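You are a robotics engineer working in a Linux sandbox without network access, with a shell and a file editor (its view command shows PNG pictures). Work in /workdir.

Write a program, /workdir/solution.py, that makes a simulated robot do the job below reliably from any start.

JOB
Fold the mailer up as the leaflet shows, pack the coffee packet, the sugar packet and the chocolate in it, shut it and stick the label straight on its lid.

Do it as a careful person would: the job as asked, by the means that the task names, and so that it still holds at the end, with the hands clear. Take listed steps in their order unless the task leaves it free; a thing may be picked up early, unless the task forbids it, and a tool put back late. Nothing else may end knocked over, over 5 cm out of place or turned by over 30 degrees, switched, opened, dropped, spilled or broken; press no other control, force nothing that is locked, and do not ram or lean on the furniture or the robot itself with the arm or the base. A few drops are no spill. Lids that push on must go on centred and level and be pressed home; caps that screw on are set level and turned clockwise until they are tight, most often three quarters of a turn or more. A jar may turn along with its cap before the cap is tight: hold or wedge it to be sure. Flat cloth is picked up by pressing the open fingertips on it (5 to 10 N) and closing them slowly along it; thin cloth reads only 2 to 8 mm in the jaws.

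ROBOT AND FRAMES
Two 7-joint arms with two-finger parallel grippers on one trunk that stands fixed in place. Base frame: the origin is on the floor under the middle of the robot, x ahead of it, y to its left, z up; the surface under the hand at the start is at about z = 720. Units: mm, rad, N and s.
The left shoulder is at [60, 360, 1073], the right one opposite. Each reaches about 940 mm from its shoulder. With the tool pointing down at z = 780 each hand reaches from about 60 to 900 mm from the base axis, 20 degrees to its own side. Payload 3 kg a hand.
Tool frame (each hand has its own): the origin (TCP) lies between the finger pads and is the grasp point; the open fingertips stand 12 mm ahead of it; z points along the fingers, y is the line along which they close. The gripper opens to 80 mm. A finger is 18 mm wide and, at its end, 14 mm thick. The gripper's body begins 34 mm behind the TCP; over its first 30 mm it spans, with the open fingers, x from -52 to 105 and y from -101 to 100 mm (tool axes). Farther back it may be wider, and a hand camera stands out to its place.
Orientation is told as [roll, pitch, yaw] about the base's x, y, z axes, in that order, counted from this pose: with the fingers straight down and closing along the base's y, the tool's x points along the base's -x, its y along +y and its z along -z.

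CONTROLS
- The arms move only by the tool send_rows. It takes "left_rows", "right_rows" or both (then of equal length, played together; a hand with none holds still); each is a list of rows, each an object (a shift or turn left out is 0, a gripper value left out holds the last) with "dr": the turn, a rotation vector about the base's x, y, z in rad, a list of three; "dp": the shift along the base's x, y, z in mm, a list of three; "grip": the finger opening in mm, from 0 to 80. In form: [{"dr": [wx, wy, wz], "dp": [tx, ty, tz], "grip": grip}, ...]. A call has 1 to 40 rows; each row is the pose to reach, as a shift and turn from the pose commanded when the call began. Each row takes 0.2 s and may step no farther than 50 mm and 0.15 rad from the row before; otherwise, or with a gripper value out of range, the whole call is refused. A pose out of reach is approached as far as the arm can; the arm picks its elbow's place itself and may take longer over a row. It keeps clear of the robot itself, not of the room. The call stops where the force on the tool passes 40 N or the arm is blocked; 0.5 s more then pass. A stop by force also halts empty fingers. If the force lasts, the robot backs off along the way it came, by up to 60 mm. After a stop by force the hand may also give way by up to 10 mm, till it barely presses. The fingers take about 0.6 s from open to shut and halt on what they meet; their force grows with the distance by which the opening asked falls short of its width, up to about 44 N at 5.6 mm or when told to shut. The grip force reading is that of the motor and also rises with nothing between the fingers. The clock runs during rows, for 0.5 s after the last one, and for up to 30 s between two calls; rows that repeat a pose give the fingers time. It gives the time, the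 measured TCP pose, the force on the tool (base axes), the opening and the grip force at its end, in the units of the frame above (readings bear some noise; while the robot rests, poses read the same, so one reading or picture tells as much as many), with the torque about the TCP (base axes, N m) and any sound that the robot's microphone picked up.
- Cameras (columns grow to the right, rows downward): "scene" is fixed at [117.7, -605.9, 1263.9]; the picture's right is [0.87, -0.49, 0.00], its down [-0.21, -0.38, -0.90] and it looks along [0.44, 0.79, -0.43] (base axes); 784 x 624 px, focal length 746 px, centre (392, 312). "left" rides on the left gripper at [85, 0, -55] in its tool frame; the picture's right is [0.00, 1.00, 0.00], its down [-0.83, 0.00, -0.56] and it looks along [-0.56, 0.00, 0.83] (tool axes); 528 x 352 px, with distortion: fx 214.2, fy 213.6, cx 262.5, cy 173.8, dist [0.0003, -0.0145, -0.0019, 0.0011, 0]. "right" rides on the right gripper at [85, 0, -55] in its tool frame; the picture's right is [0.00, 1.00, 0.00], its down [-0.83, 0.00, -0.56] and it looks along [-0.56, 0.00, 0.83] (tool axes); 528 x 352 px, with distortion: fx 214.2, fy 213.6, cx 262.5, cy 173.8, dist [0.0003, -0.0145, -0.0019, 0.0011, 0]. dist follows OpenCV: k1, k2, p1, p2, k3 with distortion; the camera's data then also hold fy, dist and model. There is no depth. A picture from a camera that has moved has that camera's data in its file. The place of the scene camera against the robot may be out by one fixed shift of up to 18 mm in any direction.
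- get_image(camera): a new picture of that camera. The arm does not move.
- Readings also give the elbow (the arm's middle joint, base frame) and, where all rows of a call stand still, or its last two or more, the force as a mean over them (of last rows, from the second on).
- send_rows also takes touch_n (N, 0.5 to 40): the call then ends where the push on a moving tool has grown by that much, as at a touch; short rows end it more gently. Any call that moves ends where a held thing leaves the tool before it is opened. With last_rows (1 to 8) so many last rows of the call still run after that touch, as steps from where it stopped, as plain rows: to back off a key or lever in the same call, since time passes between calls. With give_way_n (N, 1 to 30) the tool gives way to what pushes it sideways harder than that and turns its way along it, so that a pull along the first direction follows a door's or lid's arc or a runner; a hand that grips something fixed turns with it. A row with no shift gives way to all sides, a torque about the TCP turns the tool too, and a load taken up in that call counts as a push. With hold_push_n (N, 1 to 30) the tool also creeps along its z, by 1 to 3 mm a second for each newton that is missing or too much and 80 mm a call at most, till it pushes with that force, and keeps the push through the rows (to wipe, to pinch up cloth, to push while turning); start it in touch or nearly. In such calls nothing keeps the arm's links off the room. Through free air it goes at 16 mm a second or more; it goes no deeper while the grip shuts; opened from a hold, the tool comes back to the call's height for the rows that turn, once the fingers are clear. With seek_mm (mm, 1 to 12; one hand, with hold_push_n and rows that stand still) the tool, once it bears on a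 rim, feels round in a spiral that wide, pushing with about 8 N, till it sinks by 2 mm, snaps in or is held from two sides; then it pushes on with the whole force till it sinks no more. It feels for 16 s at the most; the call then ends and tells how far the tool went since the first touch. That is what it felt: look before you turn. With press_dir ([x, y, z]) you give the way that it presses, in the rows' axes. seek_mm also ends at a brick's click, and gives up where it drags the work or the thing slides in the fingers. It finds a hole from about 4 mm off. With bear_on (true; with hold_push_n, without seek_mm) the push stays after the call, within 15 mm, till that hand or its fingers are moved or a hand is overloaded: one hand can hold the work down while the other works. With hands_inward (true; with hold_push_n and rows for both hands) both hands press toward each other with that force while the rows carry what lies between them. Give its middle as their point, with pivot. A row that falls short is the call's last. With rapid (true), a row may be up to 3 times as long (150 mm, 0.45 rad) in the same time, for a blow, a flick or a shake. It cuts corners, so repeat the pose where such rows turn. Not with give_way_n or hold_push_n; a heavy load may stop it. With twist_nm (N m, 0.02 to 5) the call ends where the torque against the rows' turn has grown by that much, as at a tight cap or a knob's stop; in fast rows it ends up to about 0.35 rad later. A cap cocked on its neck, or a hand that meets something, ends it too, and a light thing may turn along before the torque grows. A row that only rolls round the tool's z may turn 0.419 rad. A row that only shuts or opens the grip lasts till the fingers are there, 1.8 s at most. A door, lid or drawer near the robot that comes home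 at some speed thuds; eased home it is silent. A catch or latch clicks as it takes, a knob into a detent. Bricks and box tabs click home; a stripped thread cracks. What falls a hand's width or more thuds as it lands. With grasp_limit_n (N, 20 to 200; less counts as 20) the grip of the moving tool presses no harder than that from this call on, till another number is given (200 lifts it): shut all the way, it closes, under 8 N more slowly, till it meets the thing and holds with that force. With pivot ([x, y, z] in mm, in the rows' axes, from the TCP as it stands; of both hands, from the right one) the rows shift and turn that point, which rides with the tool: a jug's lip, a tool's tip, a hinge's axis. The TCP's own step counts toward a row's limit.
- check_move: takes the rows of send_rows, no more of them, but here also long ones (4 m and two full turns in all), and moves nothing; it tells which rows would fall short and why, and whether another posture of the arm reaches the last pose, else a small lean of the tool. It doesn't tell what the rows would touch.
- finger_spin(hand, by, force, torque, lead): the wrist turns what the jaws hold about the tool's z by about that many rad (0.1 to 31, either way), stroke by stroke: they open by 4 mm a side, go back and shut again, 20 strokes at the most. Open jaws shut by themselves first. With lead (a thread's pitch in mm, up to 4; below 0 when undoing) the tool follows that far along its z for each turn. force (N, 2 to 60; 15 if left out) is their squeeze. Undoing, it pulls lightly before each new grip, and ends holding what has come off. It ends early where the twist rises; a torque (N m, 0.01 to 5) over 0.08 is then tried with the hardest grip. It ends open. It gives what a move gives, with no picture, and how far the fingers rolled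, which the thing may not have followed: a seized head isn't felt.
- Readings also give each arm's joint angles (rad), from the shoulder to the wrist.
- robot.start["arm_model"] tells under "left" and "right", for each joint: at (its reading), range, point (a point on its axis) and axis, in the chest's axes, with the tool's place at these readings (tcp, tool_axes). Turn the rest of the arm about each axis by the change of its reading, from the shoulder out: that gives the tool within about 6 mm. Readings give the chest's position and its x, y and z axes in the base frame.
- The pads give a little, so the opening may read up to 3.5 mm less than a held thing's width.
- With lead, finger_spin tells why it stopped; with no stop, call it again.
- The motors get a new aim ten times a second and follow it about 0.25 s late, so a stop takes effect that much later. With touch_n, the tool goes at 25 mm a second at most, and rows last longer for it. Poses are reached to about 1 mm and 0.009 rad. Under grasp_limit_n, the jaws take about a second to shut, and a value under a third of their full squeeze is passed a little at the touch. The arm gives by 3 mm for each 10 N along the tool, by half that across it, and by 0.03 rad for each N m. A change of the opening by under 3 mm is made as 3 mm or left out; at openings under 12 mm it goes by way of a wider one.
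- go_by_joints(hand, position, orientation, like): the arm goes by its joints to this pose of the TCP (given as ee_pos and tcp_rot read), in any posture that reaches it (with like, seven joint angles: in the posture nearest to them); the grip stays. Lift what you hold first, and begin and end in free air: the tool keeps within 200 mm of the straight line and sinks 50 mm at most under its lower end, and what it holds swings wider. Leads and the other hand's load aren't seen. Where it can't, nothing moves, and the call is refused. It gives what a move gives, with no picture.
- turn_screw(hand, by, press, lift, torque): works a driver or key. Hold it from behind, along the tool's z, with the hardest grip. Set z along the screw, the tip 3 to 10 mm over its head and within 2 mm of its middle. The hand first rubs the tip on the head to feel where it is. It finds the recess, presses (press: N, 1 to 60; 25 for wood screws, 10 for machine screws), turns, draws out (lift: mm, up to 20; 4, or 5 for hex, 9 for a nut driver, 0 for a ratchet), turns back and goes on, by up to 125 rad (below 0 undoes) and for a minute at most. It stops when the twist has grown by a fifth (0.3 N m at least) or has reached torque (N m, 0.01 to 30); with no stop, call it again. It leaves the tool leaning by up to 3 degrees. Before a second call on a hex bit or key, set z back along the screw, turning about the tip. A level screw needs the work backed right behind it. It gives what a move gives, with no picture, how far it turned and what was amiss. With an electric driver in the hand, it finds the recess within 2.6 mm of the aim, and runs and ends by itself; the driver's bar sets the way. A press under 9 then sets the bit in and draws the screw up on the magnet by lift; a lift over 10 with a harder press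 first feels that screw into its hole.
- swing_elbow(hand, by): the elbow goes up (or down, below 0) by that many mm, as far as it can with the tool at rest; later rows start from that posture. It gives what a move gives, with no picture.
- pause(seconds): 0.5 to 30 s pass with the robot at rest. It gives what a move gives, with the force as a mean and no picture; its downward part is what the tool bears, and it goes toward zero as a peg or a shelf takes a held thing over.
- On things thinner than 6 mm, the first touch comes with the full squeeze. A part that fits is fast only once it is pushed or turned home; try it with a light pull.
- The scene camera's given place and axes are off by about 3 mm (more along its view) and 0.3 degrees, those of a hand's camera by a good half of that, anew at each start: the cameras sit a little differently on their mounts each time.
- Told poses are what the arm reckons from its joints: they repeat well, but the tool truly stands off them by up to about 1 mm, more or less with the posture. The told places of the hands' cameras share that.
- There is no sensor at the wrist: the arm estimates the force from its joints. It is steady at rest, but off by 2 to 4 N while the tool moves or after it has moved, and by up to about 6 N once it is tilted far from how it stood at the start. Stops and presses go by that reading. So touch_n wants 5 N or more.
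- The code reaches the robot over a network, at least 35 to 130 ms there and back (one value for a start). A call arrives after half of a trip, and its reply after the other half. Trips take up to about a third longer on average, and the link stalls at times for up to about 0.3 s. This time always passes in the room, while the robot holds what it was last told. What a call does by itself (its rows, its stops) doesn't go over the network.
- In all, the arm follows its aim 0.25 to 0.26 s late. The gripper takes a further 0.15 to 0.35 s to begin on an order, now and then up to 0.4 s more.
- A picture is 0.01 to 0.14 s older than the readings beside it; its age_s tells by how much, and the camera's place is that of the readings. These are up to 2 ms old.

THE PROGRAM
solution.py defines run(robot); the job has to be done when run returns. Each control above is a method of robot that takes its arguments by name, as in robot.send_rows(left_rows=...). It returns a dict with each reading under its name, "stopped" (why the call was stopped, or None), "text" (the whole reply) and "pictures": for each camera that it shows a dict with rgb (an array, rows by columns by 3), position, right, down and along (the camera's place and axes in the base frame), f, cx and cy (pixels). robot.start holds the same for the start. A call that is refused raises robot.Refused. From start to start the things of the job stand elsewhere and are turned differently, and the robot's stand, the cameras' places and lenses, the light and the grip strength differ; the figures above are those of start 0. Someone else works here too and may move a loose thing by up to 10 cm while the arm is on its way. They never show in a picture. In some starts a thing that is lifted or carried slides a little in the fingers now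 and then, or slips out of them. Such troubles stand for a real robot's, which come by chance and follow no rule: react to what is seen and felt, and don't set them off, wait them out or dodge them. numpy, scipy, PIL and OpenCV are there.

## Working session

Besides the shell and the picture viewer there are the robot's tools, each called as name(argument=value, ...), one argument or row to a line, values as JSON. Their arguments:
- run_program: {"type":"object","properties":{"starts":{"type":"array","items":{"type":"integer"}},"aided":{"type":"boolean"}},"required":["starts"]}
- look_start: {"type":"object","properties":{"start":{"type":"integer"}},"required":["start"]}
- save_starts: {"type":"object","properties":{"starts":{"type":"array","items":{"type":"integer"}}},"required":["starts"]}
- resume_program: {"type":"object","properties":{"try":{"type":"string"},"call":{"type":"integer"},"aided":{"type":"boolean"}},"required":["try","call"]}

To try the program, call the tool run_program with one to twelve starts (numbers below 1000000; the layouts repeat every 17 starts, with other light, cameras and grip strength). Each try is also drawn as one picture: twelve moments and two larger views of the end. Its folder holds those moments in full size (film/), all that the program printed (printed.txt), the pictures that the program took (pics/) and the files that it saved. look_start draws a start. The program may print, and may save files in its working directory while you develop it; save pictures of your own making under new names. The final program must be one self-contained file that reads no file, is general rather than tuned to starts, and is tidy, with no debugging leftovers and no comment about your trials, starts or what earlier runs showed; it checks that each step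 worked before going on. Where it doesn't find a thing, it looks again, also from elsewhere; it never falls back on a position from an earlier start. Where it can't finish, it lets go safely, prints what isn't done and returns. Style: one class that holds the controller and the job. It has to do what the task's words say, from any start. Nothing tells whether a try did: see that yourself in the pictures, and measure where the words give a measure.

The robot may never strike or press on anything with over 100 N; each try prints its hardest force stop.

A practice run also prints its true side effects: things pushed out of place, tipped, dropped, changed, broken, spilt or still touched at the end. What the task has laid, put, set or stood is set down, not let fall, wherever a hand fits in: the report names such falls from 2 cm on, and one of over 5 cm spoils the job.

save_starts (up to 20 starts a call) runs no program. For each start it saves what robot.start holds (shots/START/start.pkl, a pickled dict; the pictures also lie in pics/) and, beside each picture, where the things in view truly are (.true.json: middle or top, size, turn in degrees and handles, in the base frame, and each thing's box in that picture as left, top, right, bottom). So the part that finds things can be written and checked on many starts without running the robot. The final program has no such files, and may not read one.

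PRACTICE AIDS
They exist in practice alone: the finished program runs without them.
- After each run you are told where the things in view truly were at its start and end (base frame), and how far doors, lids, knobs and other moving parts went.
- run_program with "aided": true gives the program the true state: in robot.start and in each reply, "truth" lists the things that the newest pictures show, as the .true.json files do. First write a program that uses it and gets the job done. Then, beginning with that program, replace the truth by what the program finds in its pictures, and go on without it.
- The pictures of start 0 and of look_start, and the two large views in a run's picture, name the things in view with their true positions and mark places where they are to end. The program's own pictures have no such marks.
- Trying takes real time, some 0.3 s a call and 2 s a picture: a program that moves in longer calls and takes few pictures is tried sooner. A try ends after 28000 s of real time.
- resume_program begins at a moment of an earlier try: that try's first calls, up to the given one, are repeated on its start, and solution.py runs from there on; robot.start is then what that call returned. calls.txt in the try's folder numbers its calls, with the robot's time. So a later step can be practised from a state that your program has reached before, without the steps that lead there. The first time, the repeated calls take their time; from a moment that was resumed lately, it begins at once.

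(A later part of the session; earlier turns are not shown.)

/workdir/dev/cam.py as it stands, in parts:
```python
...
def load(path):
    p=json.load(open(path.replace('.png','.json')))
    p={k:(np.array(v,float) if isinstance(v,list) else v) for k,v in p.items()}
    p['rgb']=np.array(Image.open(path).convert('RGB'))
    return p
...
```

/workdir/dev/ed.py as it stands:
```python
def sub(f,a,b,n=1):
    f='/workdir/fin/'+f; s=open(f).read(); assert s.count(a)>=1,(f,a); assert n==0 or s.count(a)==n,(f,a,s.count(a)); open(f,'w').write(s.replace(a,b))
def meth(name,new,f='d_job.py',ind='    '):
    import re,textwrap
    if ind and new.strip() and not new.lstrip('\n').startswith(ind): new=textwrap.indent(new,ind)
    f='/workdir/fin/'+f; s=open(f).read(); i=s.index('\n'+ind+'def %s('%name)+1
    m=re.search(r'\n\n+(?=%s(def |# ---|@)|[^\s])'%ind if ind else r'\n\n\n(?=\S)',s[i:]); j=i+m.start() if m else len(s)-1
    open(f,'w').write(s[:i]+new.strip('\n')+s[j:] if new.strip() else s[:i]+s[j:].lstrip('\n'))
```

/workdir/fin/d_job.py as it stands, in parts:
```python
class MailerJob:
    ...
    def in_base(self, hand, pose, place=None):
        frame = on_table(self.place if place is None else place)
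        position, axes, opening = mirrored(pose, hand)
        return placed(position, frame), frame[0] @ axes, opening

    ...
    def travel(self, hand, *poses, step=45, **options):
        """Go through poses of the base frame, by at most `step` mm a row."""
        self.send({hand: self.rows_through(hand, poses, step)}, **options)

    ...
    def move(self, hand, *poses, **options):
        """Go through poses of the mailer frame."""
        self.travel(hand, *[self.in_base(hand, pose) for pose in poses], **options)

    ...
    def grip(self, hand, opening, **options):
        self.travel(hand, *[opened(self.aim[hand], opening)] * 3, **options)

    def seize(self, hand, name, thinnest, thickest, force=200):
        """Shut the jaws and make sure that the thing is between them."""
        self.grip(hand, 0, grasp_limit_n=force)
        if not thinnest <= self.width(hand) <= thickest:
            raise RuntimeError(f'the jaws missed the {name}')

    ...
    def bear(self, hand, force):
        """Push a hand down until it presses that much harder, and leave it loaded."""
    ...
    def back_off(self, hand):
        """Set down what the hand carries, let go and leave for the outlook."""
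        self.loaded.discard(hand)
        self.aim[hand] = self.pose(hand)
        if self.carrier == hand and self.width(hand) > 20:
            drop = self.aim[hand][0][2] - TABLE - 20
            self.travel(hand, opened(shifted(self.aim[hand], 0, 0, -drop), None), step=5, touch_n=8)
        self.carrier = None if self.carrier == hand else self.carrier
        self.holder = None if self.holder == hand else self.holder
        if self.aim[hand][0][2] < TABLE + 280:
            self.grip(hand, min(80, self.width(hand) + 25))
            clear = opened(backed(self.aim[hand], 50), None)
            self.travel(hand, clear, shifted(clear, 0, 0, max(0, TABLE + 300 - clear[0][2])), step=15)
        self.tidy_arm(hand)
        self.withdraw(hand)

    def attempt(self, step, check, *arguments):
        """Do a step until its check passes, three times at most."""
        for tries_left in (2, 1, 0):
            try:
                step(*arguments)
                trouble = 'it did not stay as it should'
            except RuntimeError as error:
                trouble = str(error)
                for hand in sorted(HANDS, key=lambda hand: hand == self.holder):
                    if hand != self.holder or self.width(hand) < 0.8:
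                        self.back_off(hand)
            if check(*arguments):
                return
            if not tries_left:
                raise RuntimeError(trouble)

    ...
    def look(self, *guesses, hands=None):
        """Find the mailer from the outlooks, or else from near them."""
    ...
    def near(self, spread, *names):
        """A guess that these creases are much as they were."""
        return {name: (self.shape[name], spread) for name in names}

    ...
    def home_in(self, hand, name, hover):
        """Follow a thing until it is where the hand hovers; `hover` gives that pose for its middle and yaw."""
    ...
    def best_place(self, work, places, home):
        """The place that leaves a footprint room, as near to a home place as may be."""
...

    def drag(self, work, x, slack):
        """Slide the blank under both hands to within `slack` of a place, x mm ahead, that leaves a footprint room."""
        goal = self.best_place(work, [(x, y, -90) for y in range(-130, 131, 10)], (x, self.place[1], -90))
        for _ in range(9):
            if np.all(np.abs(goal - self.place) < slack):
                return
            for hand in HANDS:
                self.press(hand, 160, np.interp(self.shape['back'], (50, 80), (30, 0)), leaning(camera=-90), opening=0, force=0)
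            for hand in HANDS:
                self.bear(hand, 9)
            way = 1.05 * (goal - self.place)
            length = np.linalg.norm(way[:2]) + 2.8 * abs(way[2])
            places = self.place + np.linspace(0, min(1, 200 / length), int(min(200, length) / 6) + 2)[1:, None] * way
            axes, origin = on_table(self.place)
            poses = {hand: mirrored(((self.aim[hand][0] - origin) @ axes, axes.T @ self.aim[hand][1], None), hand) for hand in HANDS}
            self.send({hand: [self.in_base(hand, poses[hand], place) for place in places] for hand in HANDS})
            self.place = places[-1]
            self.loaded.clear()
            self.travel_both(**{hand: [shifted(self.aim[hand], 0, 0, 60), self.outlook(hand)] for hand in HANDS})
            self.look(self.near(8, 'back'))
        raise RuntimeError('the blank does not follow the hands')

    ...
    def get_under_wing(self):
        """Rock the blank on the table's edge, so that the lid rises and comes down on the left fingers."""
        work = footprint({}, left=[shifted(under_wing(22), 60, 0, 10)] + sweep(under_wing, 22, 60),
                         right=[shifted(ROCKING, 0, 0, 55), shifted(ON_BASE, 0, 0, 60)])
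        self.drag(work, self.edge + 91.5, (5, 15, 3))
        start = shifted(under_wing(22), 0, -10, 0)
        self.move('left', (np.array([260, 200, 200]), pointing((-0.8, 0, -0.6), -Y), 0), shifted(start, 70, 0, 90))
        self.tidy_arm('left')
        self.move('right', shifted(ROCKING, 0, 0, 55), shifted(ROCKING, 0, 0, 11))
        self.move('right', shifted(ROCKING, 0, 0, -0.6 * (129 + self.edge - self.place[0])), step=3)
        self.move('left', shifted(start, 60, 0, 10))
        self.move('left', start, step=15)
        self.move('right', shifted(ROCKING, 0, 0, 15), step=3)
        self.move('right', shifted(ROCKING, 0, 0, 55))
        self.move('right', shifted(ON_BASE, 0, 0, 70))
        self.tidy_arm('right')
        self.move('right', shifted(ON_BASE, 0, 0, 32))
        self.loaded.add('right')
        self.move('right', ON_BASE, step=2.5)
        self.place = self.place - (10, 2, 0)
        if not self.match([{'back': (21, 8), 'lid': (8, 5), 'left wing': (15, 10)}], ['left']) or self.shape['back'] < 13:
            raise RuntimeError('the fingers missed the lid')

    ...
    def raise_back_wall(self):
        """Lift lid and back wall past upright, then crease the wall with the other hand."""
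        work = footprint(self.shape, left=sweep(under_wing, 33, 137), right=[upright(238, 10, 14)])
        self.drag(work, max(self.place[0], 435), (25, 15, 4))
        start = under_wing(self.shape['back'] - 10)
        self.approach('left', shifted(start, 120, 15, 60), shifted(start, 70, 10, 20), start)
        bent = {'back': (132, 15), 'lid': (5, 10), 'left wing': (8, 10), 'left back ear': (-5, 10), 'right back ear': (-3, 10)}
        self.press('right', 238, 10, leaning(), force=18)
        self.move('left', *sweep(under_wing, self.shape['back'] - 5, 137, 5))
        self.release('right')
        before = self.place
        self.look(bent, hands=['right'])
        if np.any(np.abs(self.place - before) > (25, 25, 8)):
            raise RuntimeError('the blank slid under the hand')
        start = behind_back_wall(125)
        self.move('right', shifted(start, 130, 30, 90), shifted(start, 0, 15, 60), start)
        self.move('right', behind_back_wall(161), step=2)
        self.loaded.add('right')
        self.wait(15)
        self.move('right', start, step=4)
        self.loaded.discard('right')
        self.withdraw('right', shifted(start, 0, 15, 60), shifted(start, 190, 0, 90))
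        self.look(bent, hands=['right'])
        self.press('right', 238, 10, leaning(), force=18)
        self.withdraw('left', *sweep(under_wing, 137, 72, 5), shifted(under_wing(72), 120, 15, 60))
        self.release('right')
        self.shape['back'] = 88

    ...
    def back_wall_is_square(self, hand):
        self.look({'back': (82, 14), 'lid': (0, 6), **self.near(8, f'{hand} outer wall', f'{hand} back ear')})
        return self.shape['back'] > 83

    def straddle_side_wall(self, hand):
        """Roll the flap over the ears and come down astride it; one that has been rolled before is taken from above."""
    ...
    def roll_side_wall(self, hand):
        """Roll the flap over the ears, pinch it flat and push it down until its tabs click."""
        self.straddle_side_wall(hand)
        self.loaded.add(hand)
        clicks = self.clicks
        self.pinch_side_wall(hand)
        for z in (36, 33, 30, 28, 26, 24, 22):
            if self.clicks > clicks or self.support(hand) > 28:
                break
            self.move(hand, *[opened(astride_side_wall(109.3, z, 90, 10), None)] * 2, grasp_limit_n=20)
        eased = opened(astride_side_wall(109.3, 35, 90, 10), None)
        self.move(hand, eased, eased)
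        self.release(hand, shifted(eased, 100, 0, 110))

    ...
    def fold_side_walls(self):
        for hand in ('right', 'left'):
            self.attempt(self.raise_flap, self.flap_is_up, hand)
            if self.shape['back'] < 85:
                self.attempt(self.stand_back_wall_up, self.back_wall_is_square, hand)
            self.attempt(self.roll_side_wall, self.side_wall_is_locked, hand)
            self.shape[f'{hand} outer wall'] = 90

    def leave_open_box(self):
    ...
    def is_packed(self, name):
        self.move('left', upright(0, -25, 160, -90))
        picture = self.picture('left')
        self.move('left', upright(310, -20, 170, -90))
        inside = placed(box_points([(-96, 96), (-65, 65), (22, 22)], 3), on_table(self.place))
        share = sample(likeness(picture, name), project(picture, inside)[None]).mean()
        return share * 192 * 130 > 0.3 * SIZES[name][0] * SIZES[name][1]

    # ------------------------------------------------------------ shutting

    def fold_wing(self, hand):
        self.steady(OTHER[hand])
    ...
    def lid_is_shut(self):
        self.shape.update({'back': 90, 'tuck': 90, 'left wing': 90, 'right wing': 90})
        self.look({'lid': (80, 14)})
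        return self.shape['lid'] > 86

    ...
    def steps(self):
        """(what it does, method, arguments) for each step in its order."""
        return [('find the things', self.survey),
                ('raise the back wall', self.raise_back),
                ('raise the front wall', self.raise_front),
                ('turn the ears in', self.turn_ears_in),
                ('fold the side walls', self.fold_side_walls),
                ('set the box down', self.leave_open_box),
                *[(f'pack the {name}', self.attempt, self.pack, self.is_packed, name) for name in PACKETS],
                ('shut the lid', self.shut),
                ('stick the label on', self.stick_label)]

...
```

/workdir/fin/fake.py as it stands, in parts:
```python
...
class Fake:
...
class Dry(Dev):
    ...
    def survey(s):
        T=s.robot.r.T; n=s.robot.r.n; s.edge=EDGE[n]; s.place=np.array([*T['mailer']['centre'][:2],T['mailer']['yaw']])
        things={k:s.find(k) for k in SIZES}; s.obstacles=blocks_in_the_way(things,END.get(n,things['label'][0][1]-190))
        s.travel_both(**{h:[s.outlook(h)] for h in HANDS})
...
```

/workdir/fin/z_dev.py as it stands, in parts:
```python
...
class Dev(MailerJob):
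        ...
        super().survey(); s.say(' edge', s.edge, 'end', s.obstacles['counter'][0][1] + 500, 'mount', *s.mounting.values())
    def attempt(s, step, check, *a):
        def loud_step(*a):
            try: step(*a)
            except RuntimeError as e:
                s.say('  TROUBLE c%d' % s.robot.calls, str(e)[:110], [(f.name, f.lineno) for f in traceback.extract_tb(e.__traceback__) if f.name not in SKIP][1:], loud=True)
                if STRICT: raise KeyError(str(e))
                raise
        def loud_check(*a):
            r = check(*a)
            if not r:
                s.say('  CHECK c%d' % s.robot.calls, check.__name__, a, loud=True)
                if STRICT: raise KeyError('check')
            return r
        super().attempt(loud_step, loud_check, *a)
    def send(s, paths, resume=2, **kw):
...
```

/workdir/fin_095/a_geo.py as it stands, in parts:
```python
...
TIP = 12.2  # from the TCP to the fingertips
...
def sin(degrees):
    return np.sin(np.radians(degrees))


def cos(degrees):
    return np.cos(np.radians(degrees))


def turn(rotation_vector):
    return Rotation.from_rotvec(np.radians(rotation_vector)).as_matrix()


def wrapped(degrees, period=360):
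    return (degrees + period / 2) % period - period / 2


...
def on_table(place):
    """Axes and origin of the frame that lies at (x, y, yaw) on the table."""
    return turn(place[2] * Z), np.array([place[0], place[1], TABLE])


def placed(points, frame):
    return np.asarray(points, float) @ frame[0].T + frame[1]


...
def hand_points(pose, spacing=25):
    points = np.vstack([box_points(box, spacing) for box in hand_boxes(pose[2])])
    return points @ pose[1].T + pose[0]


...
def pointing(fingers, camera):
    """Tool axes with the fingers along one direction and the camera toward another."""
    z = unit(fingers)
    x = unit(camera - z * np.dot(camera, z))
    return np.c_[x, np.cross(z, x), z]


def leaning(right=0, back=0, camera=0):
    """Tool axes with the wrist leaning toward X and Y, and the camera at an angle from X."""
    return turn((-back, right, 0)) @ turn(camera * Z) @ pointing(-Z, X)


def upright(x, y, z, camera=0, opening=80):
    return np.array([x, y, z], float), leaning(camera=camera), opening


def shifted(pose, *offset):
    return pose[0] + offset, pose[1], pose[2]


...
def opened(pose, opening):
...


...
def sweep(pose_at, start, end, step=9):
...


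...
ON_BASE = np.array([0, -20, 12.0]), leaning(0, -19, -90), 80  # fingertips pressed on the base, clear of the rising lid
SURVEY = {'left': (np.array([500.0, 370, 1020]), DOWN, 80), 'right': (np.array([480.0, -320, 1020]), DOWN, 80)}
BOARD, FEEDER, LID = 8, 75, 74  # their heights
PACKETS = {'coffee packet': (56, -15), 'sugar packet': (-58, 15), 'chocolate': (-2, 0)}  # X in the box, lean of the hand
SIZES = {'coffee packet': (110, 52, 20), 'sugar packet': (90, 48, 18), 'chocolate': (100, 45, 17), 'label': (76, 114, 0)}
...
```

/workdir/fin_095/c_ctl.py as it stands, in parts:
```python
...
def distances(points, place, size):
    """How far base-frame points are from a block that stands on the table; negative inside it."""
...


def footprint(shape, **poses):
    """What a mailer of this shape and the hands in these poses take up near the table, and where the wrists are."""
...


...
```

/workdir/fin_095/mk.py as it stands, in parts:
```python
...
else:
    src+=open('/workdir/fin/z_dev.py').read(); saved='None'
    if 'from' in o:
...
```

```bash
cd /workdir/dev; python - <<'E'
import pickle,numpy as np
np.set_printoptions(suppress=True,precision=1,linewidth=220)
for s,a,b in ((15,365,416),(15,424,474),(12,392,402),(14,420,430)):
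    L=pickle.load(open(f'/workdir/runs/095_start{s}/log.pkl','rb'))
    print('==',s)
    for e in L:
        if e['kind']=='move' and a<=e['call']<=b and e['where'].startswith('pack'):
            h='left'; print(e['call'],e['where'],'t%.1f'%e['time'],np.array(e[h+'_ee_pos']).round(),np.array(e[h+'_contact_force']),'w',e[h+'_gripper_width'],'gf',e[h+'_gripper_force'],(e['stopped'] or '')[:40])
E
cat /workdir/runs/095_start15/printed.txt | tail -5; ls /workdir/runs/095_start15
```

```text
== 15
370 pack:1295 t717.2 [451. 463. 774.] [ 0.6  0.  -0.9] w 64.0 gf 0.1 
371 pack:1296 t718.7 [450. 463. 751.] [-0.6 -2.4 -0.6] w 64.0 gf 0.1 
372 pack:1297 t720.9 [450. 463. 751.] [-0.6 -2.5 -0.6] w 50.5 gf 20.4 
373 pack:1299 t722.3 [451. 463. 862.] [-0.2 -0.1 -0.5] w 50.5 gf 20.2 
374 pack:1302 t724.9 [448. 318. 860.] [-0.6  0.3 -0.4] w 39.8 gf 0.1 stopped in row 11 (left hand): the held 
390 pack:1295 t755.3 [417. 326. 766.] [-0.7  0.2  0.8] w 63.2 gf 0.0 
391 pack:1296 t756.9 [416. 326. 743.] [ 0.3 -1.2  0. ] w 63.2 gf 0.1 
392 pack:1297 t759.3 [416. 326. 743.] [ 0.4 -1.2 -0.1] w 50.5 gf 20.8 
393 pack:1299 t760.8 [416. 326. 854.] [ 0.9 -1.2 -1.4] w 50.5 gf 20.6 
394 pack:1302 t762.5 [447. 308. 860.] [ 0.   0.3 -0.7] w 29.8 gf 0.0 stopped in row 2 (left hand): the held t
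407 pack:1295 t788.3 [450. 316. 765.] [-0.1 -1.1  0.1] w 64.0 gf 0.0 
408 pack:1296 t789.9 [450. 317. 744.] [-0.3 -0.9  0.4] w 64.0 gf 0.1 
409 pack:1297 t791.8 [450. 317. 744.] [-0.2 -0.9  0.5] w 50.5 gf 20.8 
410 pack:1299 t793.0 [450. 316. 854.] [-0.6 -0.2 -0.5] w 50.5 gf 20.9 
411 pack:1302 t794.0 [447. 309. 860.] [-1.6  2.6 -1.7] w 50.5 gf 20.8 
414 pack:1304 t797.6 [463.  50. 808.] [ 0.1 -0.4 -0.3] w 50.5 gf 20.8 
415 pack:1305 t800.4 [464.  49. 758.] [-2.   0.6 -0.8] w 50.5 gf 21.4 
416 pack:1306 t801.8 [464.  49. 758.] [-2.   0.6 -0.4] w 57.5 gf 0.0 
== 15
426 pack:1295 t815.2 [539. 463. 771.] [-1.6  0.  -0.9] w 60.0 gf 0.1 
427 pack:1296 t816.7 [539. 463. 750.] [ 0.7 -0.3 -0.9] w 60.0 gf 0.1 
428 pack:1297 t818.7 [539. 463. 751.] [ 0.7 -0.3 -0.9] w 47.2 gf 17.8 
429 pack:1299 t819.9 [539. 464. 860.] [-0.1 -0.6  0. ] w 42.2 gf 0.1 stopped in row 3 (left hand): the held t
445 pack:1295 t849.8 [539. 471. 771.] [-0.5 -0.4 -0.7] w 60.0 gf 0.1 
446 pack:1296 t851.3 [540. 472. 750.] [-0.4 -0.5  1.2] w 60.0 gf 0.1 
447 pack:1297 t853.3 [540. 472. 750.] [-0.3 -1.2  1.1] w 47.2 gf 17.4 
448 pack:1299 t854.5 [540. 472. 860.] [ 0.   0.4 -2.6] w 47.2 gf 17.6 
449 pack:1302 t855.9 [517. 433. 860.] [ 1.1 -1.1 -0.3] w 27.2 gf 0.1 stopped in row 3 (left hand): the held t
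465 pack:1295 t886.8 [537. 459. 772.] [ 0.1 -1.  -0.1] w 61.0 gf 0.1 
466 pack:1296 t888.4 [536. 458. 750.] [ 0.8 -0.7 -0.7] w 61.0 gf 0.0 
467 pack:1297 t890.4 [536. 459. 750.] [ 0.6 -0.6 -0.7] w 47.2 gf 17.2 
468 pack:1299 t891.8 [537. 459. 860.] [-1.1 -1.4 -0.3] w 47.2 gf 16.9 
469 pack:1302 t894.6 [446. 310. 860.] [ 1.1 -0.5 -2.9] w 47.2 gf 17.6 
472 pack:1304 t898.2 [464. -53. 805.] [ 0.7 -1.2 -2.3] w 47.2 gf 17.7 
473 pack:1305 t900.8 [465. -53. 756.] [ 0.2 -1.6 -2.8] w 47.2 gf 16.7 
474 pack:1306 t902.4 [465. -53. 756.] [ 0.5 -0.9 -2.3] w 53.2 gf 0.1 
== 12
396 pack:1295 t798.5 [515. 555. 772.] [1.  1.9 0.5] w 60.0 gf 0.0 
397 pack:1296 t800.1 [516. 555. 750.] [1.8 2.  2. ] w 60.0 gf 0.1 
398 pack:1297 t801.9 [516. 555. 750.] [1.5 1.9 1.7] w 47.2 gf 18.2 
399 pack:1299 t803.2 [516. 555. 859.] [ 2.6  1.9 -2. ] w 47.2 gf 17.9 
400 pack:1302 t805.3 [486. 447. 860.] [3.5 1.1 0.3] w 18.5 gf 0.0 stopped in row 6 (left hand): the held t
== 14
421 pack:1295 t797.5 [669. 304. 771.] [ 0.2 -1.2  1. ] w 56.0 gf 0.1 
422 pack:1296 t799.0 [668. 303. 749.] [ 0.9 -1.7  0.3] w 56.0 gf 0.1 
423 pack:1297 t801.5 [668. 304. 749.] [ 1.  -0.8  0.7] w 44.8 gf 17.2 
424 pack:1299 t802.7 [669. 304. 858.] [ 2.1 -0.2 -1.3] w 44.8 gf 16.5 
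425 pack:1302 t804.3 [452. 311. 860.] [ 1.6  0.1 -0.6] w 44.8 gf 17.1 
428 pack:1304 t806.5 [455. 194. 855.] [ 1.9 -0.4  2. ] w 15.1 gf 0.1 stopped in row 3 (left hand): the held t
  CHECK c457 is_packed ('sugar packet',)
  CHECK c565 lid_is_shut ()
  CHECK c573 lid_is_shut ()
  CHECK c581 lid_is_shut ()
FAIL #9 it did not stay as it should [('shut', 1383), ('attempt', 1574), ('attempt', 871)]
calls.txt
dev.txt
film
film.png
log.pkl
looks.pkl
marks.pkl
pics
printed.txt
solution.py
```

```bash
cd /workdir/fin; export OMP_NUM_THREADS=1 OPENBLAS_NUM_THREADS=1; PYTHONPATH=/workdir/dev python - <<'E'
from ed import *
sub('d_job.py',"""    def attempt(self, step, check, *arguments):
        \"\"\"Do a step until its check passes, three times at most.\"\"\"
        for tries_left in (2, 1, 0):""","""    def attempt(self, step, check, *arguments, tries=3):
        \"\"\"Do a step until its check passes.\"\"\"
        for tries_left in reversed(range(tries)):""")
sub('z_dev.py',"def attempt(s, step, check, *a):","def attempt(s, step, check, *a, **kw):")
sub('z_dev.py',"super().attempt(loud_step, loud_check, *a)","super().attempt(loud_step, loud_check, *a, **kw)")
sub('d_job.py',"return self.shape['back'] > 83","return self.shape['back'] > 80")
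sub('d_job.py',"""        self.straddle_side_wall(hand)
        self.loaded.add(hand)
""","""        if self.shape['back'] < 85:
            self.attempt(self.stand_back_wall_up, self.back_wall_is_square, hand)
        self.straddle_side_wall(hand)
        self.loaded.add(hand)
""")
sub('d_job.py',"""            if self.shape['back'] < 85:
                self.attempt(self.stand_back_wall_up, self.back_wall_is_square, hand)
            self.attempt(self.roll_side_wall""","""            self.attempt(self.roll_side_wall""")
sub('d_job.py',"return self.shape['lid'] > 86","return self.shape['lid'] > 81")
sub('d_job.py',"self.look({'lid': (80, 14)})","self.look({'lid': (90, 4)}, {'lid': (60, 24)})")
meth('pack','''
def pull_clear(self, middle):
    """Drag a packet under the fingertips toward the free table on the left of the box."""
    way = (self.in_base('left', BESIDE_BOX)[0] - middle) * (1, 1, 0)
    left = -on_table(self.place)[0] @ X
    pose = middle + TIP * Z, pointing(-Z - left / 4, left), 16
    self.travel('left', shifted(self.aim['left'], 0, 0, 50), shifted(pose, 0, 0, 80))
    self.travel('left', shifted(pose, 0, 0, -12), step=4, touch_n=6)
    self.bear('left', 5)
    self.travel('left', opened(shifted(self.aim['left'], *way * min(1, 110 / np.linalg.norm(way))), None), step=10)
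    self.loaded.discard('left')
    self.travel('left', shifted(self.aim['left'], 0, 0, 100))

def pick_up(self, name):
    """Take a packet by its long sides; one that has fallen on its edge is taken by its faces."""
    _, width, height = SIZES[name]

    def gripping(middle, yaw, up=70, opening=80):
        along = turn(wrapped(yaw - 163, 180) * Z + 163 * Z) @ X
        return middle + 8 * along + (TIP - PINCH + up) * Z, pointing(-Z, along), opening
    found = self.home_in('left', name, gripping)
    pose = gripping(*found, 0, width + 12)
    if distances(hand_points(pose), self.place, BOX).min() > 5:
        self.travel('left', *[shifted(pose, 0, 0, 45)] * 3)
        self.travel('left', pose, step=5, touch_n=8)
    if self.aim['left'][0][2] > pose[0][2] + 5:
        self.pull_clear(found[0])
        raise RuntimeError(f'the {name} lies too close to something')
    self.seize('left', name, height - 5, width + 4, force=20)
    self.carrier = 'left'
    self.travel('left', gripping(*found, 110, None))

def put_in_box(self, name):
    (_, width, height), (x, lean) = SIZES[name], PACKETS[name]
    self.pick_up(name)
    reach = TIP + height - PINCH  # from the TCP down to the packet's underside
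    z = 8 + reach * cos(lean) + width / 2 * sin(abs(lean)) if lean else 43.5
    pose = np.array([x + reach * sin(lean), -4, z]), leaning(lean, 0, -90), None
    self.move('left', (BESIDE_BOX[0], pose[1], None))
    self.look(self.near(6, 'back', 'lid'), hands=['right'])
    self.move('left', shifted(pose, 0, -8, 125 - z), shifted(pose, 0, 0, 50))
    self.move('left', pose, step=5, touch_n=8)
    self.grip('left', self.width('left') + 7)
    self.carrier = None
    self.move('left', opened(shifted(pose, 0, -8, 125 - z), None))
''')
sub('d_job.py',"""        return share * 192 * 130 > 0.3 * SIZES[name][0] * SIZES[name][1]
""","""        return share * 192 * 130 > 0.3 * SIZES[name][0] * SIZES[name][1]

    def pack(self, name):
        self.attempt(self.put_in_box, self.is_packed, name, tries=8)
""")
sub('d_job.py',"self.move('left', upright(310, -20, 170, -90))","self.move('left', shifted(BESIDE_BOX, 0, 0, 30))")
sub('d_job.py',"*[(f'pack the {name}', self.attempt, self.pack, self.is_packed, name) for name in PACKETS],","*[(f'pack the {name}', self.pack, name) for name in PACKETS],")
sub('d_job.py',"if self.carrier == hand and self.width(hand) > 20:","if self.carrier == hand and self.state[f'{hand}_gripper_force'] > 8:")
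sub('a_geo.py',"SURVEY = {","BESIDE_BOX = upright(310, -20, 140, -90)\nSURVEY = {")
sub('a_geo.py',"PACKETS = {","BOX = (220, 142, LID)\nPINCH = 8.5  # how far down a packet's sides the fingertips reach\nPACKETS = {")
E
./mk.py; (python fake.py 0 1 2 3 4 5 6 7 8 > /tmp/f1.txt 2>&1 &  python fake.py 9 10 11 12 13 14 15 16 > /tmp/f2.txt 2>&1; wait); cat /tmp/f1.txt /tmp/f2.txt | cut -c1-420
```

```text
DONE
0 8s 763 515 rock[369, 108, -92] bw[438, 131, -90] bw[438, 131, -90] r[481, 120, -90]:21 r[481, 120, -90]:21 l[431, 130, -95]:17 l[431, 130, -95]:15 r[471, -10, -90]:23 r[470, 0, -90]:33 
    {}
DONE
1 7s 747 495 rock[417, -52, -90] bw[417, -52, -90] bw[417, -52, -90] l[469, -30, -90]:21 l[469, -30, -90]:21 r[469, -30, -90]:61 l[469, -30, -90]:81 r[469, -30, -90]:52 r[470, 0, -90]:181 
    {}
DONE
2 6s 739 482 rock[421, 66, -91] bw[421, 66, -91] bw[421, 66, -91] r[472, 30, -90]:49 r[472, 30, -90]:49 l[472, 100, -90]:20 l[472, 100, -90]:39 r[472, 100, -90]:39 r[470, 0, -90]:64 
    {}
DONE
3 7s 736 480 rock[418, 28, -89] bw[418, 28, -89] bw[418, 28, -89] r[469, 10, -90]:44 r[469, 10, -90]:44 l[469, 90, -90]:24 l[469, 90, -90]:63 r[469, 90, -90]:62 r[470, 0, -90]:108 
    {}
DONE
4 10s 769 515 rock[318, -71, -90] bw[441, -28, -90] bw[441, -28, -90] l[470, -70, -85]:21 l[470, -70, -85]:21 r[470, -70, -85]:20 l[400, -60, -90]:15 r[400, -60, -90]:6 r[470, 0, -90]:99 
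    {'get_under_wing:1074r W': 285, 'raise_back_wall:1117r C': 0, 'raise_back_wall:1119r C': 0, 'raise_back_wall:1133r C': 0, 'raise_back_wall:1135r C': 0, 'hold:1033r W': 283, 'raise_flap:1217l C': 4, 'raise_flap:1218l C': 0, 'home_in:930r W': 222, 'peel_label:1434r W': 229, 'peel_label:1435r W': 250, 'peel_label:1436r W': 274, 'peel_label:1437r W': 261, 'lay_label:1446r W': 249}
DONE
5 7s 751 494 rock[417, -72, -92] bw[417, -72, -92] bw[417, -72, -92] l[469, -40, -90]:42 l[469, -40, -90]:42 r[469, -40, -90]:35 l[469, -40, -90]:51 r[469, -40, -90]:51 r[470, 0, -90]:156 
    {}
DONE
6 12s 772 514 rock[315, -52, -90] bw[441, -39, -90] bw[441, -39, -90] l[450, -40, -95]:8 l[450, -40, -95]:8 r[470, -50, -90]:24 l[470, -50, -90]:15 r[460, -160, -80]:18 r[470, 0, -90]:125 
    {'get_under_wing:1074r W': 297, 'raise_back_wall:1117r C': 4, 'raise_back_wall:1119r C': 4, 'raise_back_wall:1133r C': 4, 'raise_back_wall:1135r C': 4, 'fold_ears:1198r C': 3}
DONE
7 6s 747 493 rock[418, -53, -90] bw[418, -53, -90] bw[418, -53, -90] l[469, -30, -90]:22 l[469, -30, -90]:22 r[469, -30, -90]:20 l[469, -30, -90]:22 r[459, -30, -90]:22 r[470, 0, -90]:139 
    {}
DONE
8 6s 748 492 rock[418, -54, -89] bw[418, -54, -89] bw[418, -54, -89] l[470, -30, -90]:27 l[470, -30, -90]:27 r[470, -30, -90]:28 l[470, -30, -90]:58 r[470, -30, -90]:58 r[470, 0, -90]:151 
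    {}
DONE
9 7s 760 518 rock[369, -95, -90] bw[438, -6, -90] bw[438, -6, -90] l[470, 30, -90]:29 l[470, 30, -90]:29 r[470, 30, -90]:19 l[470, 30, -90]:34 r[470, 30, -90]:34 r[470, 0, -90]:129 
    {'get_under_wing:1074r W': 297, 'home_in:930r W': 305}
DONE
10 7s 740 481 rock[420, 28, -90] bw[420, 28, -90] bw[420, 28, -90] r[472, 10, -90]:57 r[472, 10, -90]:57 l[472, 80, -90]:17 l[472, 80, -90]:17 r[472, 80, -90]:17 r[470, 0, -90]:67 
    {'fold_ears:1198r C': 6}
DONE
11 7s 760 510 rock[388, -57, -90] bw[437, -60, -90] bw[437, -60, -90] l[470, 10, -90]:22 l[470, 10, -90]:22 r[470, 10, -90]:35 l[470, 10, -90]:57 r[470, 10, -90]:57 r[470, 0, -90]:146 
    {}
DONE
12 7s 759 503 rock[369, 98, -90] bw[438, 132, -90] bw[438, 132, -90] r[480, 110, -90]:23 r[480, 110, -90]:23 l[450, 160, -95]:21 l[450, 160, -95]:32 r[470, 50, -90]:28 r[470, 0, -90]:38 
    {}
DONE
13 7s 752 504 rock[374, 28, -90] bw[438, 62, -90] bw[438, 62, -90] r[475, 40, -90]:21 r[475, 40, -90]:21 l[475, 90, -90]:21 l[475, 90, -90]:36 r[475, 90, -90]:18 r[470, 0, -90]:120 
    {}
DONE
14 7s 760 514 rock[352, -64, -90] bw[439, -60, -90] bw[439, -60, -90] l[470, 40, -90]:28 l[470, 40, -90]:28 r[470, 40, -90]:35 l[470, 40, -90]:68 r[470, 40, -90]:68 r[470, 0, -90]:137 
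    {}
DONE
15 9s 759 495 rock[320, 87, -90] bw[441, 111, -90] bw[441, 111, -90] r[460, 60, -95]:21 r[460, 60, -95]:21 l[410, 100, -95]:13 l[440, 50, -90]:20 r[470, -40, -90]:24 r[470, 0, -90]:59 
    {'fold_ears:1198r C': 6}
DONE
16 8s 762 502 rock[318, 38, -89] bw[441, 72, -90] bw[441, 72, -90] r[470, 60, -90]:27 r[470, 60, -90]:27 l[470, 90, -75]:20 l[460, 60, -95]:22 r[470, -50, -90]:28 r[470, 0, -90]:97 
    {'home_in:930r W': 266, 'peel_label:1434r W': 270, 'peel_label:1435r W': 286}
```

```bash
cd /workdir/fin; export OMP_NUM_THREADS=1; cat > /tmp/q.py <<'E'
import sys; sys.argv=['x']; exec(open('/workdir/fin/fake.py').read())
for n in (4,6,9,16):
    D=Dry(Fake(n)); D.warn={}; D.notes=[]; D.survey(); print(n,{k:(np.round(v[0]).tolist(),list(v[1])) for k,v in D.obstacles.items() if k in('feeder','board','counter')})
    sh={**D.shape,'back':46}
    for y in range(-60,61,20):
        for nm,w in (('R',footprint({'back':46},right=[upright(238,10,14)])),('R210',footprint({'back':46},right=[upright(210,10,14)])),('L',footprint(sh,left=sweep(under_wing,33,137)))):
            f=on_table((440,y,-90)); print('  ',y,nm,{k[:5]:round(distances(placed(w[0],f),*b).min()) for k,b in D.obstacles.items() if distances(placed(w[0],f),*b).min()<30},end='')
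        print()
E
python /tmp/q.py
```

```text
4 {'counter': ([600, -1139, 0], [1200, 1000, 90]), 'feeder': ([509.0, -446.0, -94.0], [120, 145, 76]), 'board': ([535.0, 285.0, -9.0], [270, 150, 8])}
   -60 R {'feede': -14, 'board': 17}   -60 R210 {'feede': -3, 'board': 17}   -60 L {'board': 17}
   -40 R {'feede': -11, 'board': -3, 'coffe': 22, 'sugar': 25}   -40 R210 {'feede': 17, 'board': -3, 'coffe': 22, 'sugar': 25}   -40 L {'board': -3, 'rim o': 25, 'coffe': 22, 'sugar': 25}
   -20 R {'feede': 9, 'board': -6, 'coffe': 2, 'sugar': 5}   -20 R210 {'board': -6, 'coffe': 2, 'sugar': 5}   -20 L {'board': -6, 'rim o': 22, 'coffe': 2, 'sugar': 5, 'choco': 28}
   0 R {'feede': 28, 'board': -6, 'coffe': -16, 'sugar': -8}   0 R210 {'board': -6, 'coffe': -16, 'sugar': -8}   0 L {'board': -6, 'rim o': 18, 'coffe': -16, 'sugar': -8, 'choco': 27}
   20 R {'board': -6, 'coffe': -20, 'sugar': -10}   20 R210 {'board': -6, 'coffe': -20, 'sugar': -10}   20 L {'board': -6, 'rim o': 19, 'coffe': -20, 'sugar': -10, 'choco': 24}
   40 R {'board': -6, 'coffe': -19, 'sugar': -10}   40 R210 {'board': -6, 'coffe': -19, 'sugar': -10}   40 L {'board': -6, 'rim o': 20, 'coffe': -19, 'sugar': -10, 'choco': 24}
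   60 R {'board': -6, 'coffe': -22, 'sugar': -10}   60 R210 {'board': -6, 'coffe': -22, 'sugar': -10}   60 L {'board': -6, 'rim o': 21, 'coffe': -22, 'sugar': -10, 'choco': 24}
6 {'counter': ([600.0, -1077.0, 0.0], [1200, 1000, 90]), 'feeder': ([593.0, -394.0, -119.0], [120, 145, 76]), 'board': ([543.0, 315.0, 3.0], [270, 150, 8])}
   -60 R {'feede': -6}   -60 R210 {'feede': 8}   -60 L {}
   -40 R {'feede': 4, 'board': 15}   -40 R210 {'feede': 25, 'board': 15}   -40 L {'board': 15}
   -20 R {'feede': 18, 'board': -5, 'coffe': 11}   -20 R210 {'board': -5, 'coffe': 11}   -20 L {'board': -5, 'coffe': 11}
   0 R {'board': -6, 'coffe': -7, 'sugar': 18}   0 R210 {'board': -6, 'coffe': -7, 'sugar': 18}   0 L {'board': -6, 'coffe': -7, 'sugar': 18}
   20 R {'board': -6, 'coffe': -26, 'sugar': 6}   20 R210 {'board': -6, 'coffe': -26, 'sugar': 6}   20 L {'board': -6, 'coffe': -26, 'sugar': 6}
   40 R {'board': -6, 'coffe': -26, 'sugar': 6}   40 R210 {'board': -6, 'coffe': -26, 'sugar': 6}   40 L {'board': -6, 'rim o': 29, 'coffe': -26, 'sugar': 6, 'choco': 28}
   60 R {'board': -6, 'coffe': -26, 'sugar': 5}   60 R210 {'board': -6, 'coffe': -26, 'sugar': 5}   60 L {'board': -6, 'rim o': 26, 'coffe': -26, 'sugar': 5, 'choco': 25}
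9 {'counter': ([600.0, -1062.0, 0.0], [1200, 1000, 90]), 'feeder': ([605.0, -373.0, -94.0], [120, 145, 76]), 'board': ([645.0, 370.0, -90.0], [270, 150, 8])}
   -60 R {'feede': -17}   -60 R210 {'feede': 7}   -60 L {'rim o': 26}
   -40 R {'feede': -1}   -40 R210 {'feede': 27}   -40 L {}
   -20 R {'feede': 19}   -20 R210 {}   -20 L {'rim o': 22}
   0 R {}   0 R210 {}   0 L {'rim o': 20}
   20 R {}   20 R210 {}   20 L {'rim o': 16}
   40 R {}   40 R210 {}   40 L {'rim o': 17, 'choco': 27}
   60 R {'rim o': 28}   60 R210 {'rim o': 28}   60 L {'rim o': 12, 'sugar': 30, 'choco': 24}
16 {'counter': ([600.0, -974.0, 0.0], [1200, 1000, 90]), 'feeder': ([560.0, -282.0, -83.0], [120, 145, 76]), 'board': ([548.0, 454.0, 3.0], [270, 150, 8])}
   -60 R {'feede': -28}   -60 R210 {'feede': -28}   -60 L {'feede': -21}
   -40 R {'feede': -28}   -40 R210 {'feede': -28}   -40 L {'feede': -21}
   -20 R {'feede': -28}   -20 R210 {'feede': -28}   -20 L {'feede': -21}
   0 R {'feede': -28}   0 R210 {'feede': -20}   0 L {'feede': -20}
   20 R {'feede': -27}   20 R210 {'feede': -9}   20 L {'feede': -9}
   40 R {'feede': -7}   40 R210 {'feede': 11}   40 L {'feede': 11}
   60 R {'feede': 13}   60 R210 {'feede': 15}   60 L {}
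```

```bash
cd /workdir/fin; export OMP_NUM_THREADS=1 OPENBLAS_NUM_THREADS=1; PYTHONPATH=/workdir/dev python - <<'E'
from ed import *
sub('d_job.py','''    def drag(self, work, x, slack):
        """Slide the blank under both hands to within `slack` of a place, x mm ahead, that leaves a footprint room."""
        goal = self.best_place(work, [(x, y, -90) for y in range(-130, 131, 10)], (x, self.place[1], -90))
''','''    def drag(self, work, xs, slack):
        """Slide the blank under both hands to within `slack` of a place, at one of some x, that leaves a footprint room."""
        places = [(x, y, -90) for x in xs for y in range(-130, 131, 10)]
        goal = self.best_place(work, places, (np.mean(xs), self.place[1], -90))
''')
sub('d_job.py',"self.drag(work, self.edge + 91.5, (5, 15, 3))","self.drag(work, [self.edge + 91.5], (5, 15, 3))")
sub('d_job.py',"self.drag(work, max(self.place[0], 435), (25, 15, 4))","self.drag(work, [x for x in range(385, 486, 10) if x > self.edge + 50], (25, 15, 4))")
E
./mk.py; (LAST=2 python fake.py 0 1 2 3 4 5 6 7 8 > /tmp/f1.txt 2>&1 &  LAST=2 python fake.py 9 10 11 12 13 14 15 16 > /tmp/f2.txt 2>&1; wait); cat /tmp/f1.txt /tmp/f2.txt | grep -v DONE | cut -c1-320
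```

```text
0 2s 190 126 rock[369, 108, -92] bw[428, 131, -90] bw[428, 131, -90] r[481, 120, -90]:21 
    {}
1 2s 185 124 rock[417, -52, -90] bw[446, -50, -90] bw[446, -50, -90] l[469, -20, -90]:26 
    {}
2 2s 170 105 rock[421, 66, -91] bw[421, 66, -91] bw[421, 66, -91] r[472, 30, -90]:49 
    {}
3 2s 185 122 rock[418, 28, -89] bw[446, 30, -90] bw[446, 30, -90] r[469, 20, -90]:49 
    {}
4 2s 185 124 rock[318, -71, -90] bw[388, -70, -90] bw[388, -70, -90] l[470, -70, -85]:21 
    {'get_under_wing:1075r W': 285}
5 2s 188 125 rock[417, -72, -92] bw[446, -70, -90] bw[446, -70, -90] l[469, -30, -90]:41 
    {}
6 4s 187 125 rock[315, -52, -90] bw[420, -50, -90] bw[420, -50, -90] l[450, -40, -95]:8 
    {'get_under_wing:1075r W': 297}
7 2s 184 124 rock[418, -53, -90] bw[446, -50, -90] bw[446, -50, -90] l[469, -30, -90]:22 
    {}
8 2s 186 123 rock[418, -54, -89] bw[446, -50, -90] bw[446, -50, -90] l[470, -20, -90]:32 
    {}
9 2s 188 124 rock[369, -95, -90] bw[438, -6, -90] bw[438, -6, -90] l[470, 30, -90]:29 
    {'get_under_wing:1075r W': 297}
10 2s 168 103 rock[420, 28, -90] bw[420, 28, -90] bw[420, 28, -90] r[472, 10, -90]:57 
    {}
11 2s 188 125 rock[388, -57, -90] bw[437, -60, -90] bw[437, -60, -90] l[470, 10, -90]:22 
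    {}
12 2s 185 124 rock[369, 98, -90] bw[438, 132, -90] bw[438, 132, -90] r[480, 110, -90]:23 
    {}
13 2s 186 123 rock[374, 28, -90] bw[438, 62, -90] bw[438, 62, -90] r[475, 40, -90]:21 
    {}
14 2s 188 125 rock[352, -64, -90] bw[439, -60, -90] bw[439, -60, -90] l[470, 40, -90]:28 
    {}
15 2s 186 124 rock[320, 87, -90] bw[388, 90, -90] bw[388, 90, -90] r[440, 30, -90]:20 
    {}
16 2s 189 124 rock[318, 38, -89] bw[441, 72, -90] bw[441, 72, -90] r[470, 60, -90]:27 
    {}
```

```bash
cd /workdir/fin; export OMP_NUM_THREADS=1 OPENBLAS_NUM_THREADS=1; PYTHONPATH=/workdir/dev python - <<'E'
from ed import *
sub('d_job.py','''    def drag(self, work, xs, slack):
        """Slide the blank under both hands to within `slack` of a place, at one of some x, that leaves a footprint room."""
        places = [(x, y, -90) for x in xs for y in range(-130, 131, 10)]
        goal = self.best_place(work, places, (np.mean(xs), self.place[1], -90))
''','''    def drag(self, work, ahead, leeway, slack):
        """Slide the blank under both hands to within `slack` of a place, so far ahead, that leaves a footprint room."""
        xs = [x for x in ahead + np.arange(-leeway, leeway + 1, 10) if x > self.edge + 70]
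        goal = self.best_place(work, [(x, y, -90) for x in xs for y in range(-130, 131, 10)], (ahead, self.place[1], -90))
''')
sub('d_job.py',"self.drag(work, [self.edge + 91.5], (5, 15, 3))","self.drag(work, self.edge + 91.5, 0, (5, 15, 3))")
sub('d_job.py',"self.drag(work, [x for x in range(385, 486, 10) if x > self.edge + 50], (25, 15, 4))","self.drag(work, 435, 50, (25, 15, 4))")
E
./mk.py; LAST=2 python fake.py 1 2 4 6 15 2>&1 | grep -v DONE | cut -c1-320
```

```text
1 2s 168 107 rock[417, -52, -90] bw[417, -52, -90] bw[417, -52, -90] l[469, -30, -90]:21 
    {}
2 2s 170 105 rock[421, 66, -91] bw[421, 66, -91] bw[421, 66, -91] r[472, 30, -90]:49 
    {}
4 2s 185 124 rock[318, -71, -90] bw[388, -70, -90] bw[388, -70, -90] l[470, -70, -85]:21 
    {'get_under_wing:1075r W': 285}
6 4s 187 125 rock[315, -52, -90] bw[420, -50, -90] bw[420, -50, -90] l[450, -40, -95]:8 
    {'get_under_wing:1075r W': 297}
15 2s 186 124 rock[320, 87, -90] bw[388, 90, -90] bw[388, 90, -90] r[440, 30, -90]:20 
    {}
```

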